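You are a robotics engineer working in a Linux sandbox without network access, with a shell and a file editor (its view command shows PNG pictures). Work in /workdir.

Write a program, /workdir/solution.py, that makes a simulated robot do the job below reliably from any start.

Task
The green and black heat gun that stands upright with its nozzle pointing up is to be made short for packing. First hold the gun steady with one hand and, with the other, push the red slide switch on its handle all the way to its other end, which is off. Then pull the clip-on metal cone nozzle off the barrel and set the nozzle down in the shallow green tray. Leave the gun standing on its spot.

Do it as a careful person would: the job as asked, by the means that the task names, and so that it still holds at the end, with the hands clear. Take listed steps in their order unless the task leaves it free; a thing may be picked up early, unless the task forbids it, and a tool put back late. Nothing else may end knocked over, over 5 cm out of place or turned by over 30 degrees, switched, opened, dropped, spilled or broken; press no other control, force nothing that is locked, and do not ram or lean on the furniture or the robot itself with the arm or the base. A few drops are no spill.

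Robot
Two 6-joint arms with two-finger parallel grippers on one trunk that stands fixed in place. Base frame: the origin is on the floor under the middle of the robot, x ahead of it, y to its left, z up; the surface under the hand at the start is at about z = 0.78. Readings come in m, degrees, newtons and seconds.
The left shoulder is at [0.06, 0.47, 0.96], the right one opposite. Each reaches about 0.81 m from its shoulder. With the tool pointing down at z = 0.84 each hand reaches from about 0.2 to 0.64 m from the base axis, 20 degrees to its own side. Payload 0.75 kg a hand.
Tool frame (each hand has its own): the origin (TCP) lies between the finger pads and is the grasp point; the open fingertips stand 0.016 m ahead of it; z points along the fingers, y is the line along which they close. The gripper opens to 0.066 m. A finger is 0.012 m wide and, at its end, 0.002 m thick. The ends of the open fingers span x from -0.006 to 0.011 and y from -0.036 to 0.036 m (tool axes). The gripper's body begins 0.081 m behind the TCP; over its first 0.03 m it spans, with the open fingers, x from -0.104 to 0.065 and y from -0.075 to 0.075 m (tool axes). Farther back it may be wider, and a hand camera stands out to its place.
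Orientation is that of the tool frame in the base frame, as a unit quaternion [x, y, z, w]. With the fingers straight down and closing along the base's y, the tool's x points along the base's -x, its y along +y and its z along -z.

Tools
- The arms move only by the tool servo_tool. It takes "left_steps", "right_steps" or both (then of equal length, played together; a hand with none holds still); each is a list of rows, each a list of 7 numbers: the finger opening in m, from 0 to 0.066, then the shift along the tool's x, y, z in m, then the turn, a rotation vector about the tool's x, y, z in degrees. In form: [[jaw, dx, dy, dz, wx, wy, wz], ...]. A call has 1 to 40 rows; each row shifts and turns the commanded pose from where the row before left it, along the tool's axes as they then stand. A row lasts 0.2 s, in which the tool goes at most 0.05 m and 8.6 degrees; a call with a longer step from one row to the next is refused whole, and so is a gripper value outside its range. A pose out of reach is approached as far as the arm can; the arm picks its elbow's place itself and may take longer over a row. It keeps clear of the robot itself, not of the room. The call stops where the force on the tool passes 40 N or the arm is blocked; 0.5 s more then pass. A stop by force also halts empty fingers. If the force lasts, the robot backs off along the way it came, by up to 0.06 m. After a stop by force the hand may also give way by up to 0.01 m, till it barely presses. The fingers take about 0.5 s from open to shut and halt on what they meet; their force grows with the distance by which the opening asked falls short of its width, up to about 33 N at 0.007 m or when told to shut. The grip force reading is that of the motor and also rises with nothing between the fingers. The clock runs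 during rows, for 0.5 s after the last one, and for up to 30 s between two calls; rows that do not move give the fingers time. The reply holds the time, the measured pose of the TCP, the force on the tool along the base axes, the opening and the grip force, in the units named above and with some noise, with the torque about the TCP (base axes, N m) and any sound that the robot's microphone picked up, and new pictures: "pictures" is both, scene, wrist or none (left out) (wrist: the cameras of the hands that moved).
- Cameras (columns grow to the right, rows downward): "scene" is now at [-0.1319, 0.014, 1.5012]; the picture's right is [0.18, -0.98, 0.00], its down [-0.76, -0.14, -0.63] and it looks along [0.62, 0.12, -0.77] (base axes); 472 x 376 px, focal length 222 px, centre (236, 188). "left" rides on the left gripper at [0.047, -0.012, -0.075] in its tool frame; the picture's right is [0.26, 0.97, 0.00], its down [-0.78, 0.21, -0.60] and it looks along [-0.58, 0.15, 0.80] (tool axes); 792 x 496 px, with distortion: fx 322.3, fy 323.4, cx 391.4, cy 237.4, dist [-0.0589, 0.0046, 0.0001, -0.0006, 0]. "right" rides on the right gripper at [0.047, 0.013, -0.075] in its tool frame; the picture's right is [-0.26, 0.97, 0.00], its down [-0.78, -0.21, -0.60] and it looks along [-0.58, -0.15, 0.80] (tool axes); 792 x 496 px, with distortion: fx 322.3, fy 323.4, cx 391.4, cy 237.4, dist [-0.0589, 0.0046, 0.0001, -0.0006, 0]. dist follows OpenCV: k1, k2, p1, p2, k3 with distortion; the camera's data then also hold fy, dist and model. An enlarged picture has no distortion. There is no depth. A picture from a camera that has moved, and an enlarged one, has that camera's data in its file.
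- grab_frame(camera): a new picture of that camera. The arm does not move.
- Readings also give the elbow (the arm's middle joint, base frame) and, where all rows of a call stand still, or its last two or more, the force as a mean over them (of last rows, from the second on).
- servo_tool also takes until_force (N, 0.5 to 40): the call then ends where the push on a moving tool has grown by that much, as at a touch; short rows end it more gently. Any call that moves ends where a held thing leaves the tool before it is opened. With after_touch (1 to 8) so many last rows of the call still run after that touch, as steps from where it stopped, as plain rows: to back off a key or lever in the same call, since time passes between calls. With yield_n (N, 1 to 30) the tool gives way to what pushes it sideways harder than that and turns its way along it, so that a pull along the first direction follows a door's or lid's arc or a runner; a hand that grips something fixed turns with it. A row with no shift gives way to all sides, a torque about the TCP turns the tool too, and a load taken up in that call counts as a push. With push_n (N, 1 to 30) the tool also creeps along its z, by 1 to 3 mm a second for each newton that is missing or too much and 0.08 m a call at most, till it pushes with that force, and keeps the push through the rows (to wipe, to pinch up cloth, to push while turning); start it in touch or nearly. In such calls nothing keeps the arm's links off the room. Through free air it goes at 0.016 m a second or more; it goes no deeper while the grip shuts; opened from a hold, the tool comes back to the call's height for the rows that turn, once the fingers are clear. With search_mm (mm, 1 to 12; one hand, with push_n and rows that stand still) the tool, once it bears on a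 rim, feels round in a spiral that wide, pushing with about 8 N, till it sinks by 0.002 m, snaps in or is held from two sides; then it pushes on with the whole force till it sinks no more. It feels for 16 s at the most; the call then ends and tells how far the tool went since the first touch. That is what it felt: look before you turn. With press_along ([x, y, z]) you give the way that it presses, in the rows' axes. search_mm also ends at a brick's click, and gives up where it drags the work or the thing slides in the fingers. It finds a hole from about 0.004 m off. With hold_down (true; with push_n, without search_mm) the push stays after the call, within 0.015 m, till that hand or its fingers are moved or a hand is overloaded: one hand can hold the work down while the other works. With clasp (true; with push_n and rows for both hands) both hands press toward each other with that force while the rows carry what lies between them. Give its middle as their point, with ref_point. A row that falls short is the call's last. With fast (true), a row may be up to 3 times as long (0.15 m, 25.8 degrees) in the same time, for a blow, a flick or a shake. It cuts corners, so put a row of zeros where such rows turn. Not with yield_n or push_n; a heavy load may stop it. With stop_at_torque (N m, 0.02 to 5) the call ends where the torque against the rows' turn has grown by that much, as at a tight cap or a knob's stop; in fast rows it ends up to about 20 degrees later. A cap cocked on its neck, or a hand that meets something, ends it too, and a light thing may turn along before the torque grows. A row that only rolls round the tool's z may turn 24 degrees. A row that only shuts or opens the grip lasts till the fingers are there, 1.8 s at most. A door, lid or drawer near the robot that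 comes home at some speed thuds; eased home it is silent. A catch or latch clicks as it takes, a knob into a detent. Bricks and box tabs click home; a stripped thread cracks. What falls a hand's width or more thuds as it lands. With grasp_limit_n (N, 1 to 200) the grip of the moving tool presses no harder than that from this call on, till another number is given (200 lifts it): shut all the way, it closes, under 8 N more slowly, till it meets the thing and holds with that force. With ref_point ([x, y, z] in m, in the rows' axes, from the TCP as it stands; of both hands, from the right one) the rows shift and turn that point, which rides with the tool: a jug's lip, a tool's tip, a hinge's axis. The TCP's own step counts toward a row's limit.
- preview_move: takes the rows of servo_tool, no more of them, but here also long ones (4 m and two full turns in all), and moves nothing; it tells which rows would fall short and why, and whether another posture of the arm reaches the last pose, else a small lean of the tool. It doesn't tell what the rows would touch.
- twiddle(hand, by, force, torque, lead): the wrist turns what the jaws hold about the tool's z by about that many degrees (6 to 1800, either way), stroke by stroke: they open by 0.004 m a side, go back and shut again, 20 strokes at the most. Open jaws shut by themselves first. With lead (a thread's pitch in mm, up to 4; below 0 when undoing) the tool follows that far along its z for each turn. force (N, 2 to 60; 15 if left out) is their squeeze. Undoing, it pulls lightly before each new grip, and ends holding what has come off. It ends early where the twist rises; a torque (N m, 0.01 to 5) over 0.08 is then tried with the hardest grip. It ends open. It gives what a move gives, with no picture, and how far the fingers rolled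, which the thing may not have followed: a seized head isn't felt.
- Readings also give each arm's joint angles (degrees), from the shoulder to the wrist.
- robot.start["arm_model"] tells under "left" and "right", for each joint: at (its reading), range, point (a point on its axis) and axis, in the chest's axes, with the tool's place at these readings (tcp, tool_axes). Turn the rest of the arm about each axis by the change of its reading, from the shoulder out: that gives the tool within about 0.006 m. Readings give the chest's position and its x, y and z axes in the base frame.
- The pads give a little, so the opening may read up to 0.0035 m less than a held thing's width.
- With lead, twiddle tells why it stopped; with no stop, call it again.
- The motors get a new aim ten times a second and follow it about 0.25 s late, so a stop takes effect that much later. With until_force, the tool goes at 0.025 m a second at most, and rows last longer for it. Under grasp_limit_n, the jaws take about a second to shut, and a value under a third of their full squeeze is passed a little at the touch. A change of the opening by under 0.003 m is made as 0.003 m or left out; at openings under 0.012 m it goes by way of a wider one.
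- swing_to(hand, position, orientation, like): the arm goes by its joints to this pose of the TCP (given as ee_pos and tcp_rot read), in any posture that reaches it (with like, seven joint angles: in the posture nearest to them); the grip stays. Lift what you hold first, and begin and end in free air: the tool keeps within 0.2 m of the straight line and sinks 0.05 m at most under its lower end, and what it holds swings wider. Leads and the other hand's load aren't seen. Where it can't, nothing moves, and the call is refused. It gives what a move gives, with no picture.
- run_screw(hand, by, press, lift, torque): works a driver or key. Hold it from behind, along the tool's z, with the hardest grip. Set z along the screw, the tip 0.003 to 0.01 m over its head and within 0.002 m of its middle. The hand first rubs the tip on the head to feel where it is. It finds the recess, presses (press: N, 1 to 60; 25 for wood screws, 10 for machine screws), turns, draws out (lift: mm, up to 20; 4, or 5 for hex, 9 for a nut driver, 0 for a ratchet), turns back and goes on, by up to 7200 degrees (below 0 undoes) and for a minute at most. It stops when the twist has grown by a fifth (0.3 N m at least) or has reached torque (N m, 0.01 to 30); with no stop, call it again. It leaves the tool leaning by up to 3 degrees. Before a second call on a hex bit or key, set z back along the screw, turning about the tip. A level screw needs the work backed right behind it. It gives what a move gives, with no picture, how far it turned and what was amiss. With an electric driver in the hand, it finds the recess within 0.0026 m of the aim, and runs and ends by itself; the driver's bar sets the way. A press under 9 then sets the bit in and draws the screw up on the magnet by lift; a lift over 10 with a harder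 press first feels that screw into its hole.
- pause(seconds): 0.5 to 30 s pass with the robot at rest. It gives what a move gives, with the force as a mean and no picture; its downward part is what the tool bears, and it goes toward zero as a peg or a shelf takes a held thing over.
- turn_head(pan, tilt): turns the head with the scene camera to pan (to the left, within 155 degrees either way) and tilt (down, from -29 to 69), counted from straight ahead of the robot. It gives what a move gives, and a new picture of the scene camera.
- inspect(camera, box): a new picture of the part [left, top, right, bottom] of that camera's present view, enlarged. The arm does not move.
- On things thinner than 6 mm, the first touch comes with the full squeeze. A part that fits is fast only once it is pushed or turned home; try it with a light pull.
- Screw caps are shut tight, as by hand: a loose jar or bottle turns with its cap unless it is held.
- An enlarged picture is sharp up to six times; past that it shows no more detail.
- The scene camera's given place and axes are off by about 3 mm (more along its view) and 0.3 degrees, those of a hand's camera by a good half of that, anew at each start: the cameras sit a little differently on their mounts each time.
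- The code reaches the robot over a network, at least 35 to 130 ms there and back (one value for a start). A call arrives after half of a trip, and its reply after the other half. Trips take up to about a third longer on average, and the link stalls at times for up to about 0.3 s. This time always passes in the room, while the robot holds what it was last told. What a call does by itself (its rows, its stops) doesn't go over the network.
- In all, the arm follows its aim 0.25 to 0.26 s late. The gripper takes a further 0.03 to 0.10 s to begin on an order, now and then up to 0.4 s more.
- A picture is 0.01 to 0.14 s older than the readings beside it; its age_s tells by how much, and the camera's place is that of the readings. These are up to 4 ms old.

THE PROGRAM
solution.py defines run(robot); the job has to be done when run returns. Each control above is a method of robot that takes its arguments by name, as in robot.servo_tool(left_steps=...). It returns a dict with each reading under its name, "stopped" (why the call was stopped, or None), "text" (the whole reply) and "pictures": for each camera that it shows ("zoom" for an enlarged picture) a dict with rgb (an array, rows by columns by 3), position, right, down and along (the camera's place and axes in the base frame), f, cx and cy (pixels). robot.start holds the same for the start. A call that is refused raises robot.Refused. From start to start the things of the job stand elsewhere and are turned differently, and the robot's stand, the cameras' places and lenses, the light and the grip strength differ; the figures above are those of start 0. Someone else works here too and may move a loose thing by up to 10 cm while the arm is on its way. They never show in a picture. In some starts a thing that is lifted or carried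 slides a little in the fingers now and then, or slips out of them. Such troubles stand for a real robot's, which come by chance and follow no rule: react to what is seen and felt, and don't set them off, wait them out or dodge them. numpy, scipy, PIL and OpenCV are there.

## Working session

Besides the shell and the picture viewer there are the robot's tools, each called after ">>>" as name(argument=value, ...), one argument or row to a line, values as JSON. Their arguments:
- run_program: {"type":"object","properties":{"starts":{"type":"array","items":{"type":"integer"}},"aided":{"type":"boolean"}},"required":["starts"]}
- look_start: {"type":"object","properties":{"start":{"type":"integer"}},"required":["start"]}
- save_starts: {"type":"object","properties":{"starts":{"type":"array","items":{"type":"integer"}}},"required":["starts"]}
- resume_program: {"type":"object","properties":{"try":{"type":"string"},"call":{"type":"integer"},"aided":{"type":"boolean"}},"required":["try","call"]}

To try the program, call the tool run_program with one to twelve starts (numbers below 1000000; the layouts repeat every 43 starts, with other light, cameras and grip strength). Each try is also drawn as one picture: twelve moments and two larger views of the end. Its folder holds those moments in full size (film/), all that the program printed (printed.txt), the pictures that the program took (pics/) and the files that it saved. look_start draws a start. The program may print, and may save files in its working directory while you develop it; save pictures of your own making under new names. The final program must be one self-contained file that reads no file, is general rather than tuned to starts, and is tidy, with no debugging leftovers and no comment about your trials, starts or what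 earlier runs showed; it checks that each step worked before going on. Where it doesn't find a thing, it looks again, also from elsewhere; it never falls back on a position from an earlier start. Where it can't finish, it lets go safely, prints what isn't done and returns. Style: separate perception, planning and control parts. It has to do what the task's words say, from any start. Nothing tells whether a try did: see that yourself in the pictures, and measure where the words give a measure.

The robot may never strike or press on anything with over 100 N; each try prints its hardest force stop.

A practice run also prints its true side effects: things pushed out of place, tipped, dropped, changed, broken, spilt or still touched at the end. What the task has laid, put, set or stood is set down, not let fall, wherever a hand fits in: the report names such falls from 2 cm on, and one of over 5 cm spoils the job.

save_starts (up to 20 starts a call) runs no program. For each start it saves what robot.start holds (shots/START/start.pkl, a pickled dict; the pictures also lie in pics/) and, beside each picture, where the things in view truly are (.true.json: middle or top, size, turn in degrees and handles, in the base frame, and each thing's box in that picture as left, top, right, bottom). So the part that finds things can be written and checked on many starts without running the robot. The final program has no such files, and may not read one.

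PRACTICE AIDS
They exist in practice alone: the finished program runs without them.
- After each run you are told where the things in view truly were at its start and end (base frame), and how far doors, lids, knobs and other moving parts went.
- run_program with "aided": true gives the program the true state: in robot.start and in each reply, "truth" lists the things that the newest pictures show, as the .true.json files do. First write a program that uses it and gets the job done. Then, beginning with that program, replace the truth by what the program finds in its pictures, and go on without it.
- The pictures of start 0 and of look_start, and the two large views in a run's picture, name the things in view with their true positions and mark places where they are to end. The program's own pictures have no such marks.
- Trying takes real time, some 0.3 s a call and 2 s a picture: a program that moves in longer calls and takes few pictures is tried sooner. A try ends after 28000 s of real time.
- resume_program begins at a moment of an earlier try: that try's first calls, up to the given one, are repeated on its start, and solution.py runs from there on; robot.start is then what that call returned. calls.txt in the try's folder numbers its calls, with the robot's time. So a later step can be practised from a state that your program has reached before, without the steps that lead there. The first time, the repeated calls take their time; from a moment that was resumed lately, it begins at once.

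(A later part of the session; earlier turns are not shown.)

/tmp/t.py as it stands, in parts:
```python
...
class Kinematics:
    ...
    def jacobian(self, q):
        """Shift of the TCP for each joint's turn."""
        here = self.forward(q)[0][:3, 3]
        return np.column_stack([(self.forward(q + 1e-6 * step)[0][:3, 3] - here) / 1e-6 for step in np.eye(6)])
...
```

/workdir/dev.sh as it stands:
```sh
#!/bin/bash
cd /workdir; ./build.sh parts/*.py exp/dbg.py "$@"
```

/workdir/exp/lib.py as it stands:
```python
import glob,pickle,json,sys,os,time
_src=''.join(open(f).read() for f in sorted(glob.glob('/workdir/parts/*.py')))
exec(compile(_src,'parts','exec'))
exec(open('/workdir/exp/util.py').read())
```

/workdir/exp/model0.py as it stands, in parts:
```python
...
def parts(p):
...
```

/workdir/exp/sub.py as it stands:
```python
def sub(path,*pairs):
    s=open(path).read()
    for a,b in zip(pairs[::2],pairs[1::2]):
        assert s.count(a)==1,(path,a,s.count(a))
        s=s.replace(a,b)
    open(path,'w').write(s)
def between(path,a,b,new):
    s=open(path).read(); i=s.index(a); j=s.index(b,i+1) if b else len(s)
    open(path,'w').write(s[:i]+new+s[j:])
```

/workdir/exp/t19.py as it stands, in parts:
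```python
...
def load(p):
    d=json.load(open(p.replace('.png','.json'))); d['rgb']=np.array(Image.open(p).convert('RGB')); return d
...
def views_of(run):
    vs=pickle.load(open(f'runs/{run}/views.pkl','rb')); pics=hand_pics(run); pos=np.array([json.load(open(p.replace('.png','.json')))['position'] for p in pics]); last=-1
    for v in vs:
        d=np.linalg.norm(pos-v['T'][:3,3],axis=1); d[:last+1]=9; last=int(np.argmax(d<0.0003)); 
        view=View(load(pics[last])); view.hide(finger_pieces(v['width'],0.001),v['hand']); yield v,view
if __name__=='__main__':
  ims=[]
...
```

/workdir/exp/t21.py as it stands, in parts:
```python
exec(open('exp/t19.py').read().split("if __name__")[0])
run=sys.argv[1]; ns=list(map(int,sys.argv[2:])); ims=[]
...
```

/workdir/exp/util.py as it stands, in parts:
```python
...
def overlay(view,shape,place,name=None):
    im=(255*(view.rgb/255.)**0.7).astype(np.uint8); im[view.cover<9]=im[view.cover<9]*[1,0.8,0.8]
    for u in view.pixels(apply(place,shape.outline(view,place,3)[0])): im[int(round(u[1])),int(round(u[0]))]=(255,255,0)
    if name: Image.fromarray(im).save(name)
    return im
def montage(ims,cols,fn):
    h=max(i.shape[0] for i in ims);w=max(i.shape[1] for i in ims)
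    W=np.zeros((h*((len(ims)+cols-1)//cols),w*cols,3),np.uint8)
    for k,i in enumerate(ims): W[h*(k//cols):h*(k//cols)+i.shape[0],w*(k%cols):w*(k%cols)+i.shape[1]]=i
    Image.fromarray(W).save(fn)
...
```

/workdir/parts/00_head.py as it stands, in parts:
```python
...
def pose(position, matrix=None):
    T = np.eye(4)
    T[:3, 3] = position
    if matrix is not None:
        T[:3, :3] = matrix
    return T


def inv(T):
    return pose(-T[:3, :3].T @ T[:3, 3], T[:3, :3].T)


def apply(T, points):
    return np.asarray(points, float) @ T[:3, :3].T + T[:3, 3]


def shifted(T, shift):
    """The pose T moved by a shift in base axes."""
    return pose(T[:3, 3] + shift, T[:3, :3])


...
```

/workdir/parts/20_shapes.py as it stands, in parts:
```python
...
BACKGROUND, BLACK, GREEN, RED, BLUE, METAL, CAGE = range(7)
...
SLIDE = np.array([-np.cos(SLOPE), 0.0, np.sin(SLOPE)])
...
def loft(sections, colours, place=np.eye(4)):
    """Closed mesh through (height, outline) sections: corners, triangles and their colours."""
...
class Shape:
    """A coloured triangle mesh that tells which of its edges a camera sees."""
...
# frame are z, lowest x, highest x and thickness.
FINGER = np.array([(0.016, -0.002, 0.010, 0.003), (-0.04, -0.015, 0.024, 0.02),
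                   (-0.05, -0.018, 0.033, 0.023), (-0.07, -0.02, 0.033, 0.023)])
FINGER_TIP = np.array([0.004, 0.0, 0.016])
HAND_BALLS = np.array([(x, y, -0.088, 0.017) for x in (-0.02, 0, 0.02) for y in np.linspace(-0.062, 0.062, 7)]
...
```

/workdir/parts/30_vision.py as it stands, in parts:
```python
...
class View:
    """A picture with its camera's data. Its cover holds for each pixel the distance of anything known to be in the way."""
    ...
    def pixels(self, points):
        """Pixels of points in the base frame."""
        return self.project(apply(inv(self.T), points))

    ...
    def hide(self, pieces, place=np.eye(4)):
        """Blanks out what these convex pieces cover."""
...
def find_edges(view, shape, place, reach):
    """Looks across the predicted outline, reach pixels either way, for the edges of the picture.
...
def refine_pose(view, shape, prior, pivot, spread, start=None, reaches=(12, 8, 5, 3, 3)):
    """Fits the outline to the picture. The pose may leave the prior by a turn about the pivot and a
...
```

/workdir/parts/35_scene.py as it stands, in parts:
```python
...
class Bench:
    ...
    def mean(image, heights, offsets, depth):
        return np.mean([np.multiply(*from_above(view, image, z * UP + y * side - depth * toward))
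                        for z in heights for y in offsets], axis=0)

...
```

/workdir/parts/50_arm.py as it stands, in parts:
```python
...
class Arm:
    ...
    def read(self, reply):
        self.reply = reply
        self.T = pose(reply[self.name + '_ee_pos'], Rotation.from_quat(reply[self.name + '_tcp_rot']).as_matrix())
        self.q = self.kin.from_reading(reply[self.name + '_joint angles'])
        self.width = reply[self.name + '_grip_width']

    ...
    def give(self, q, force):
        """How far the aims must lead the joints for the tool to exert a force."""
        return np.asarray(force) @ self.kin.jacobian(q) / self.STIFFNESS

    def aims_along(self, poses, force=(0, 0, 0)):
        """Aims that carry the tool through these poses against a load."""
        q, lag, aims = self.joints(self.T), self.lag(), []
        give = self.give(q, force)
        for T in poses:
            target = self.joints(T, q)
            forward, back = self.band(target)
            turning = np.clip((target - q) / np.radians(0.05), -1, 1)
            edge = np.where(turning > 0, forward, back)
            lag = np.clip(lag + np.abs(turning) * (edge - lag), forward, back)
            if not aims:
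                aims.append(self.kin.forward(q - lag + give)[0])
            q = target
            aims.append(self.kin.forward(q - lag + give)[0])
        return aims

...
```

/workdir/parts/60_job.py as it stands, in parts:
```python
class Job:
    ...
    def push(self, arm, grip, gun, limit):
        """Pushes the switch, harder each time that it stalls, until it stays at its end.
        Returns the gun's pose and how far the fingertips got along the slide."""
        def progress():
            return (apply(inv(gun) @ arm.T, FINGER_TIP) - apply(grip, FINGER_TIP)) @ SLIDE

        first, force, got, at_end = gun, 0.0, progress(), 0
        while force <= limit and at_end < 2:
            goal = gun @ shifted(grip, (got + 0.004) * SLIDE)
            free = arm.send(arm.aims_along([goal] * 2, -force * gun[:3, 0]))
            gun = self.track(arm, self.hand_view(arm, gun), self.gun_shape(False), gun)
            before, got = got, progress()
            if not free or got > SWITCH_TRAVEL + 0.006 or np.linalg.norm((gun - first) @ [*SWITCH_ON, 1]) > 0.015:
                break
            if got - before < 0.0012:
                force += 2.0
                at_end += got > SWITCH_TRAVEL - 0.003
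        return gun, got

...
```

View /workdir/m1.png

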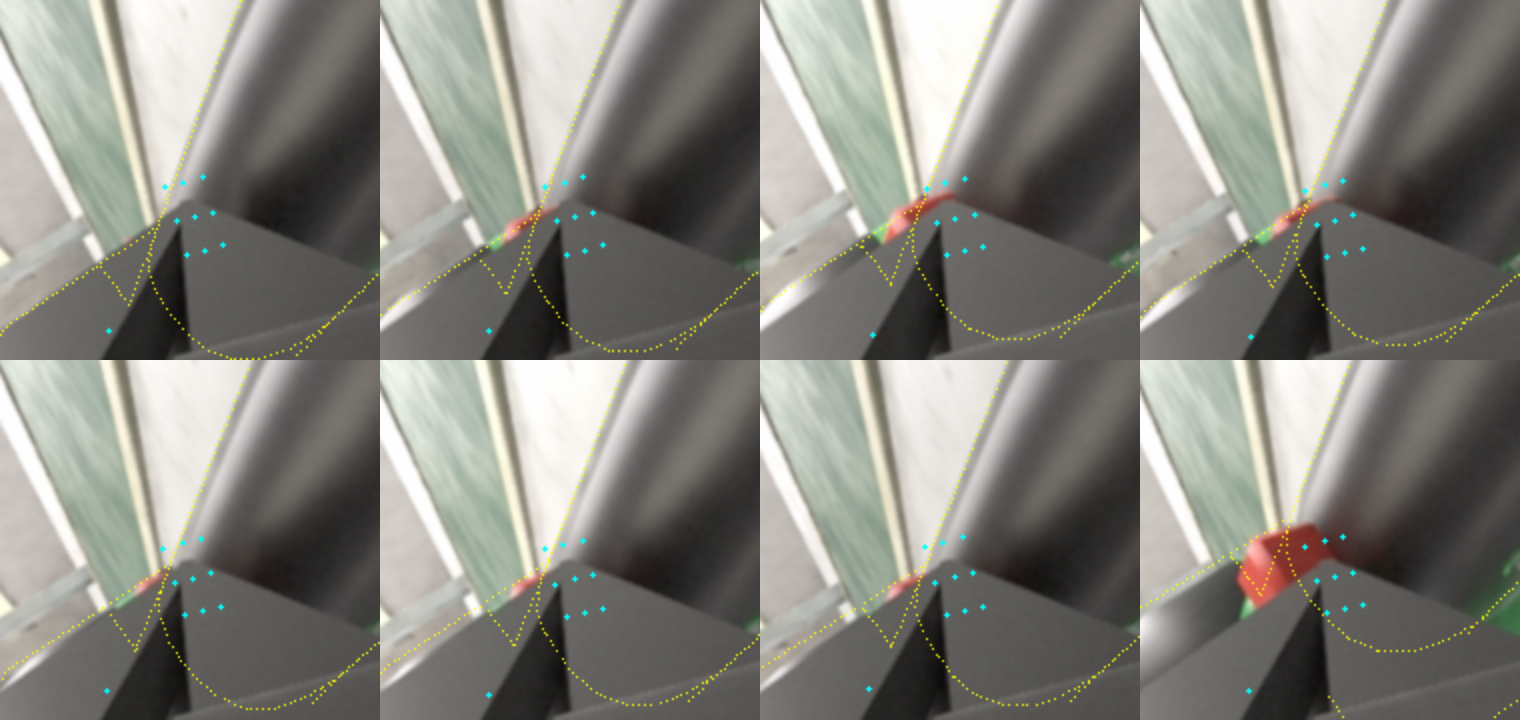

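```bash
cd /workdir && cat > exp/t22.py <<'EOF'
exec(open('exp/t19.py').read().split("if __name__")[0])
ims=[]
for run,ns in (('023_start4',(2,9,34,40)),('023_start0',(2,9,24))):
  for v,view in views_of(run):
    if v['n'] in ns:
        im0=(255*(view.rgb/255.)**0.6).astype(np.uint8); w=v['width']; print(run,v['n'],v['name'],w,apply(inv(v['hand']),view.T[:3,3]))
        for side in ((1,-1) if w>0.01 else (1,)):
            c=view.pixels(apply(v['hand'],[0.003,side*w/2,0.016])).astype(int); k=4
            im=cv2.resize(im0[c[1]-40:c[1]+50,c[0]-35:c[0]+35],None,fx=k,fy=k,interpolation=cv2.INTER_CUBIC)
            for x in (-0.006,0,0.006,0.011):
                u=(view.pixels(apply(v['hand'],[x,side*w/2,0.016]))-c+[35,40]+0.5)*k; cv2.circle(im,(int(u[0]),int(u[1])),2,(255,255,0) if x==0 else (0,255,255),-1)
            cv2.putText(im,f"{v['n']} {v['name']} {side}",(4,22),0,0.7,(255,0,0),2); ims.append(im)
montage(ims,6,'m1.png')
EOF
python3 exp/t22.py
```

```text
023_start4 2 left 0.0659 [ 0.0463 -0.0125 -0.0752]
023_start4 9 right 0.0 [ 0.0483  0.0133 -0.0754]
023_start4 34 right 0.0657 [ 0.0475  0.0121 -0.0757]
023_start4 40 left 0.0659 [ 0.0462 -0.0122 -0.0756]
023_start0 2 right 0.0659 [ 0.0482  0.0126 -0.0755]
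023_start0 9 left 0.0 [ 0.0473 -0.0133 -0.0753]
023_start0 24 left 0.0656 [ 0.0463 -0.0133 -0.0754]
```

View /workdir/m1.png

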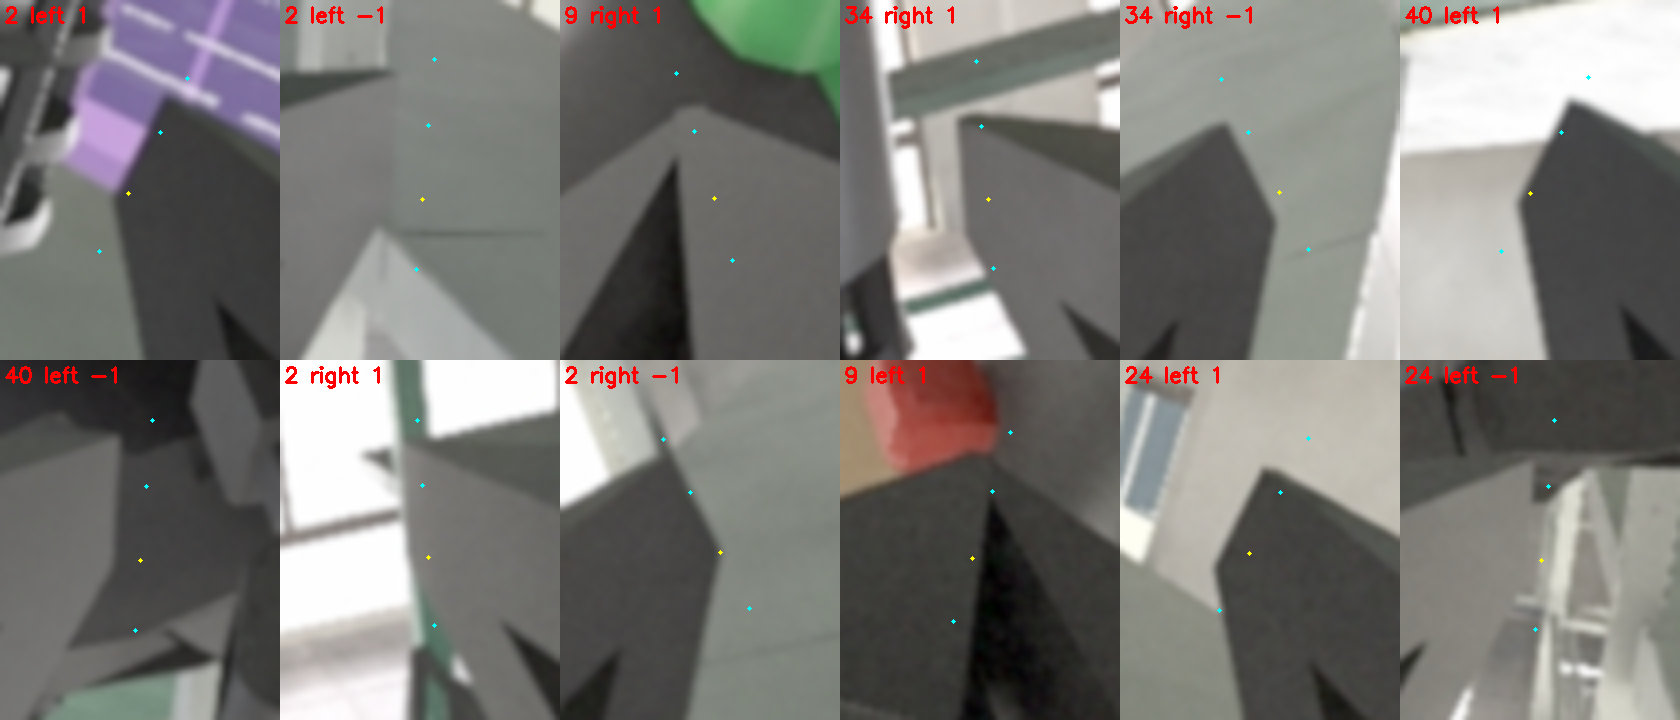

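```bash
cd /workdir && cat > exp/t23.py <<'EOF'
exec(open('exp/lib.py').read())
from scipy.optimize import least_squares
def tips(p,w=0.066):
    lo,hi,th,lo2,hi2,th2=p; parts=[]
    for side in (1,-1):
        secs=[(z,np.array([[l,0],[h,0],[h,t],[l,t]])+[0,w/2]) for z,l,h,t in ((-0.015,lo2,hi2,th2),(0.016,lo,hi,th))]
        if side<0: secs=[(z,(xy*[1,-1])[::-1]) for z,xy in secs]
        # loft caps meet at the axis, so build round the finger's own middle
        c=secs[1][1].mean(axis=0); parts.append(loft([(z,xy-c) for z,xy in secs],[BLACK],pose([*c,0])))
    return Shape(parts)
data=[]
for i in range(32):
    s=pickle.load(open(f'shots/{i}/start.pkl','rb'))
    for n in('left','right'):
        T=pose(s[n+'_ee_pos'],Rotation.from_quat(s[n+'_tcp_rot']).as_matrix()); v=View(s['pictures'][n]); v.T=inv(T)@v.T; data.append((v,s[n+'_grip_width']))
def rear(v,w):
    v.hide([np.array([[x,side*(w/2+y),z] for x in(-0.012,0.02) for y in(-0.002,0.02) for z in(-0.012,-0.03)]) for side in(1,-1)])
for v,w in data: rear(v,w)
p=np.array([-0.001,0.0085,0.0015,-0.009,0.017,0.011])
for it in range(4):
    fits=[refine_pose(v,tips(p,w),np.eye(4),np.zeros(3),[0.001]*3+[0.002,0.002,0.0005],reaches=(12,8,5,3)) for v,w in data]
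    X=np.array([f.place[:3,3] for f in fits]); print(np.round(p*1000,1),'share',np.percentile([f.share for f in fits],[0,10,50]).round(2),'mean',X.mean(0)*1000,'sd',X.std(0)*1000)
    def score(p):
        return np.mean([np.mean(np.minimum(np.abs(np.sum((v.pixels(P)-F)*O,axis=1))[W>0],2.5)) for (v,w),f in list(zip(data,fits))[::2] for P0,O,F,W in [find_edges(v,tips(p,w),shifted(f.place,-X.mean(0)),5)] for P in [apply(shifted(f.place,-X.mean(0)),P0)]])
    for k in range(6):
        p=min((p+d*np.eye(6)[k] for d in (-0.001,-0.0004,0,0.0004,0.001)),key=score)
montage([overlay(v,tips(p,w),f.place)[90:300,200:640] for (v,w),f in list(zip(data,fits))[:9]],3,'m1.png')
EOF
python3 exp/t23.py
```

```text
[-1.   8.5  1.5 -9.  17.  11. ] share [0.29 0.38 0.53] mean [-0.3718 -0.1951 -0.0299] sd [1.0886 1.139  0.2739]
[-2.   8.1  1.5 -8.6 16.  10.6] share [0.34 0.42 0.55] mean [ 0.1359 -0.2204 -0.0356] sd [1.0985 1.1674 0.3152]
[-2.   8.1  1.9 -9.  15.6 11.6] share [0.33 0.41 0.56] mean [ 0.0907 -0.1741 -0.0166] sd [1.088  1.1115 0.2673]
[-2.   8.1  2.3 -9.  15.6 11.6] share [0.28 0.4  0.56] mean [ 0.0297 -0.1198 -0.0312] sd [1.091  1.1734 0.2545]
```

View /workdir/m1.png

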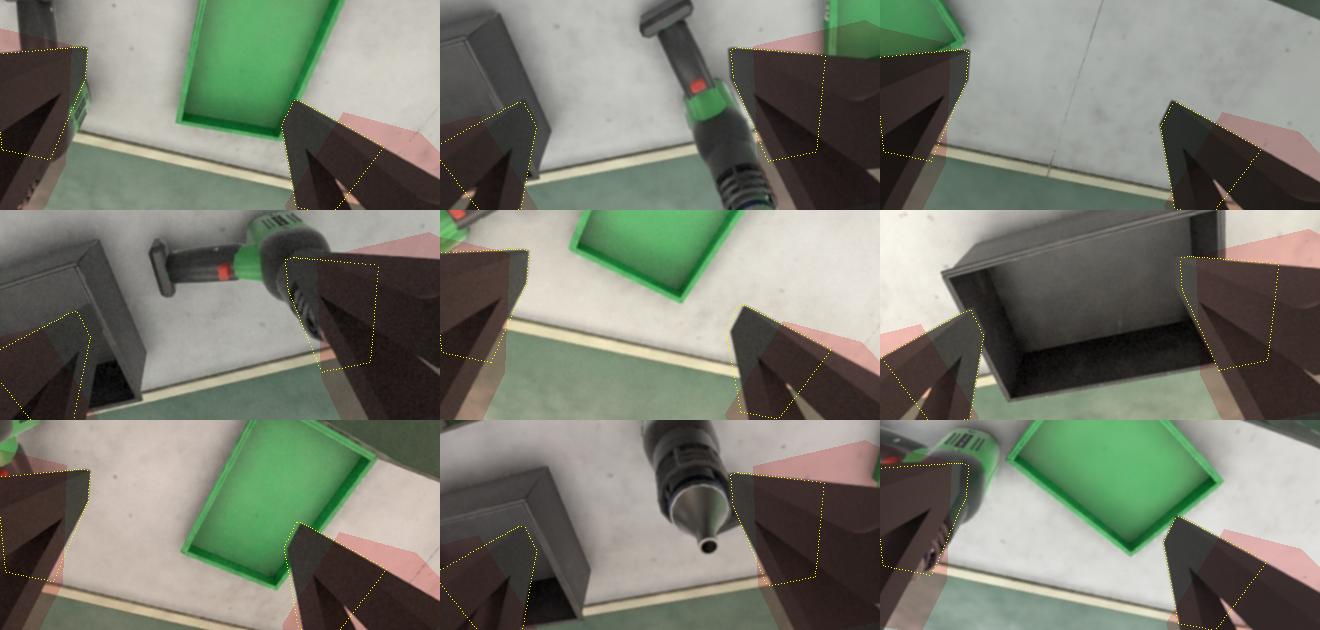

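```bash
cd /workdir && cat > exp/t24.py <<'EOF'
src=open('exp/t23.py').read()
exec(open('exp/t19.py').read().split("if __name__")[0])
exec(src[src.index('def tips'):src.index('def rear')])
p=np.array([-2.,8.1,2.0,-9.,15.6,11.4])/1000
def cal(v,w): return refine_pose(v,tips(p,w),np.eye(4),np.zeros(3),[0.001]*3+[0.002,0.002,0.001],reaches=(12,8,5,3))
fits=[cal(v,w) for v,w in data]; X=np.array([f.place[:3,3] for f in fits])
print('share',np.percentile([f.share for f in fits],[0,10,50]).round(2),np.percentile([f.support for f in fits],[0,10,50]),'mean',X.mean(0)*1000,'sd',X.std(0)*1000)
for run in ('023_start4','023_start0'):
    out={'left':[],'right':[]}
    for v,view in views_of(run):
        if v['first'] and v['width']>0.06:
            view.cover[:]=np.inf; view.T=inv(v['hand'])@view.T; f=cal(view,v['width']); out[v['name']].append(np.r_[f.place[:3,3]*1000,f.share])
    for n in out:
        i=int(run.split('start')[1]); f=fits[2*i+(n=='right')]
        print(run,n,np.round(np.r_[f.place[:3,3]*1000,f.share],2)); print(np.round(out[n][:4],2))
EOF
python3 exp/t24.py
```

```text
share [0.21 0.3  0.41] [30.  41.6 57. ] mean [ 0.3035 -0.1414 -0.6342] sd [1.2509 1.1141 1.014 ]
023_start4 left [ 0.16 -0.52  0.83  0.36]
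[[ 1.32 -1.05  0.35  0.37]
 [ 1.17 -0.98 -0.64  0.33]
 [ 1.2  -1.04 -0.4   0.37]
 [ 0.51 -0.81 -0.04  0.34]]
023_start4 right [-1.53 -1.04 -0.    0.34]
[[-1.22 -0.79 -0.05  0.37]
 [-0.38 -0.69  0.05  0.47]
 [-0.82 -0.81 -0.24  0.37]
 [-0.96 -0.69  0.76  0.46]]
023_start0 left [ 0.12 -1.27  0.12  0.46]
[[-0.58 -1.99 -0.3   0.39]
 [-0.98 -0.97  0.45  0.38]
 [-0.58 -1.49  0.33  0.45]
 [-0.75 -1.45  0.72  0.4 ]]
023_start0 right [ 0.58 -0.78  0.59  0.41]
[[ 1.   -0.96  0.87  0.49]
 [ 0.69 -0.66  0.34  0.44]
 [ 0.71 -0.39  0.4   0.42]
 [ 0.76 -0.58 -0.03  0.42]]
```

```bash
cd /workdir && python3 - <<'EOF'
exec(open('exp/sub.py').read())
sub('parts/20_shapes.py',"(0.016, -0.002, 0.010, 0.003)","(0.016, -0.002, 0.0085, 0.0025)","FINGER_TIP = np.array([0.004, 0.0, 0.016])","FINGER_TIP = np.array([0.0032, 0.0, 0.016])")
sub('parts/50_arm.py','''    def aims_along(self''','''    def force_along(self, way):
        """The force, per newton along a way, whose sudden release lets the tool spring straight along it."""
        force = np.linalg.solve(self.kin.jacobian(self.q) @ self.give(self.q, np.eye(3)).T, way)
        return force / (force @ way)

    def aims_along(self''')
sub('parts/60_job.py','''        first, force, got, at_end = gun, 0.0, progress(), 0
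''','''        first, force, got, at_end = gun, 0.0, progress(), 0
        way = 0.75 * arm.force_along(gun[:3, :3] @ SLIDE) - 0.25 * gun[:3, 0]
''',"-force * gun[:3, 0]))","force * way))")
EOF
./dev.sh
```

```text
(no output)
```

>>> run_program(
  starts=[4,5,14],
  aided=true,
)

```text
start 4: the program ran to its end; ended at 182 s after 166 calls; force stops 0; side effects: none; picture: runs/024_start4/film.png
truly, at the start (base frame, m): standing heat gun middle [0.404, -0.045, 0.906], turned 3.0 degrees; standing heat gun switch middle [0.405, -0.056, 0.868], slid to 0.016 (shut 0.0, open 0.016); clip-on cone nozzle middle [0.401, 0.02, 1.046], turned 3.0 degrees; passed tray top [0.363, 0.216, 0.784], turned -116.0 degrees; passed tray middle [0.363, 0.216, 0.795], turned -116.0 degrees
truly, at the end (base frame, m): standing heat gun middle [0.402, -0.058, 0.906], turned 7.0 degrees; clip-on cone nozzle middle [0.346, 0.175, 0.814], turned -49.0 degrees; passed tray top [0.355, 0.219, 0.784], turned -117.0 degrees; parts tray middle [0.44, -0.45, 0.84], turned 89.0 degrees; tied cord bundle middle [0.689, -0.592, 1.335], turned 80.0 degrees
truly, parts that move: standing heat gun switch slides from 0 (shut) to 16 (open) mm: 16 at the start, -0 to 16 on the way, 0 at the end

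start 5: the program ran to its end; ended at 187 s after 262 calls; force stops 0; side effects: gun stand/cap tipped; picture: runs/024_start5/film.png
truly, at the start (base frame, m): standing heat gun middle [0.436, -0.087, 0.906], turned -167.0 degrees; standing heat gun switch middle [0.434, -0.076, 0.868], slid to 0.016 (shut 0.0, open 0.016); clip-on cone nozzle middle [0.451, -0.15, 1.046], turned -167.0 degrees; passed tray top [0.437, 0.3, 0.784], turned 6.0 degrees; passed tray middle [0.437, 0.3, 0.795], turned 6.0 degrees
truly, at the end (base frame, m): standing heat gun middle [0.426, -0.094, 0.906], turned -163.0 degrees; standing heat gun switch middle [0.428, -0.097, 0.874], slid to 0.0 (shut 0.0, open 0.016); clip-on cone nozzle middle [0.439, 0.302, 0.799], turned 96.0 degrees; passed tray top [0.439, 0.298, 0.784], turned 6.0 degrees; parts tray middle [0.44, -0.55, 0.84], turned 89.0 degrees
truly, parts that move: standing heat gun switch slides from 0 (shut) to 16 (open) mm: 16 at the start, -0 to 16 on the way, 0 at the end
trouble: the nozzle is not in sight
trouble: the nozzle is not in sight
trouble: the nozzle is not in sight
trouble: the nozzle is not in sight
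trouble: the nozzle is not in sight
Not done: the nozzle is not in the tray (the nozzle is not in sight).

start 14: the program ran to its end; ended at 386 s after 457 calls; force stops 1, the hardest at 40 N; side effects: none; picture: runs/024_start14/film.png
truly, at the start (base frame, m): standing heat gun middle [0.308, -0.183, 0.906], turned 43.0 degrees; standing heat gun switch middle [0.315, -0.191, 0.868], slid to 0.016 (shut 0.0, open 0.016); clip-on cone nozzle middle [0.264, -0.135, 1.046], turned 43.0 degrees; passed tray top [0.361, 0.173, 0.784], turned -168.0 degrees
truly, at the end (base frame, m): standing heat gun middle [0.277, -0.158, 0.906], turned 61.0 degrees; clip-on cone nozzle middle [0.398, 0.175, 0.814], turned 180.0 degrees; passed tray top [0.363, 0.178, 0.784], turned -168.0 degrees
truly, parts that move: standing heat gun switch slides from 0 (shut) to 16 (open) mm: 16 at the start, -0 to 16 on the way, 0 at the end
trouble: the switch does not go to its end
trouble: the nozzle is not in sight
trouble: the nozzle is not in sight
trouble: the nozzle is not in sight
trouble: the nozzle is not in sight
trouble: the nozzle is not in sight
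Not done: the nozzle is not in the tray (the nozzle is not in sight).
```

```bash
cd /workdir; ls; wc -l parts/*.py; ls runs | tail -20
```

```text
__pycache__
build.sh
dev.sh
exp
k0.py
lay.py
lg.sh
m1.png
mont.py
parts
pics
runs
shape.pkl
shots
solution.py
start0
   81 parts/00_head.py
   70 parts/10_kin.py
  221 parts/20_shapes.py
  205 parts/30_vision.py
  147 parts/35_scene.py
  324 parts/40_plan.py
  146 parts/50_arm.py
  400 parts/60_job.py
 1594 total
013_start56
013_start58
013_start64
013_start67
013_start70
013_start74
014_start31
015_start129
016_start0
017_start0
018_start0
019_start0
020_start0
021_start0
022_start0
023_start0
023_start4
024_start14
024_start4
024_start5
```

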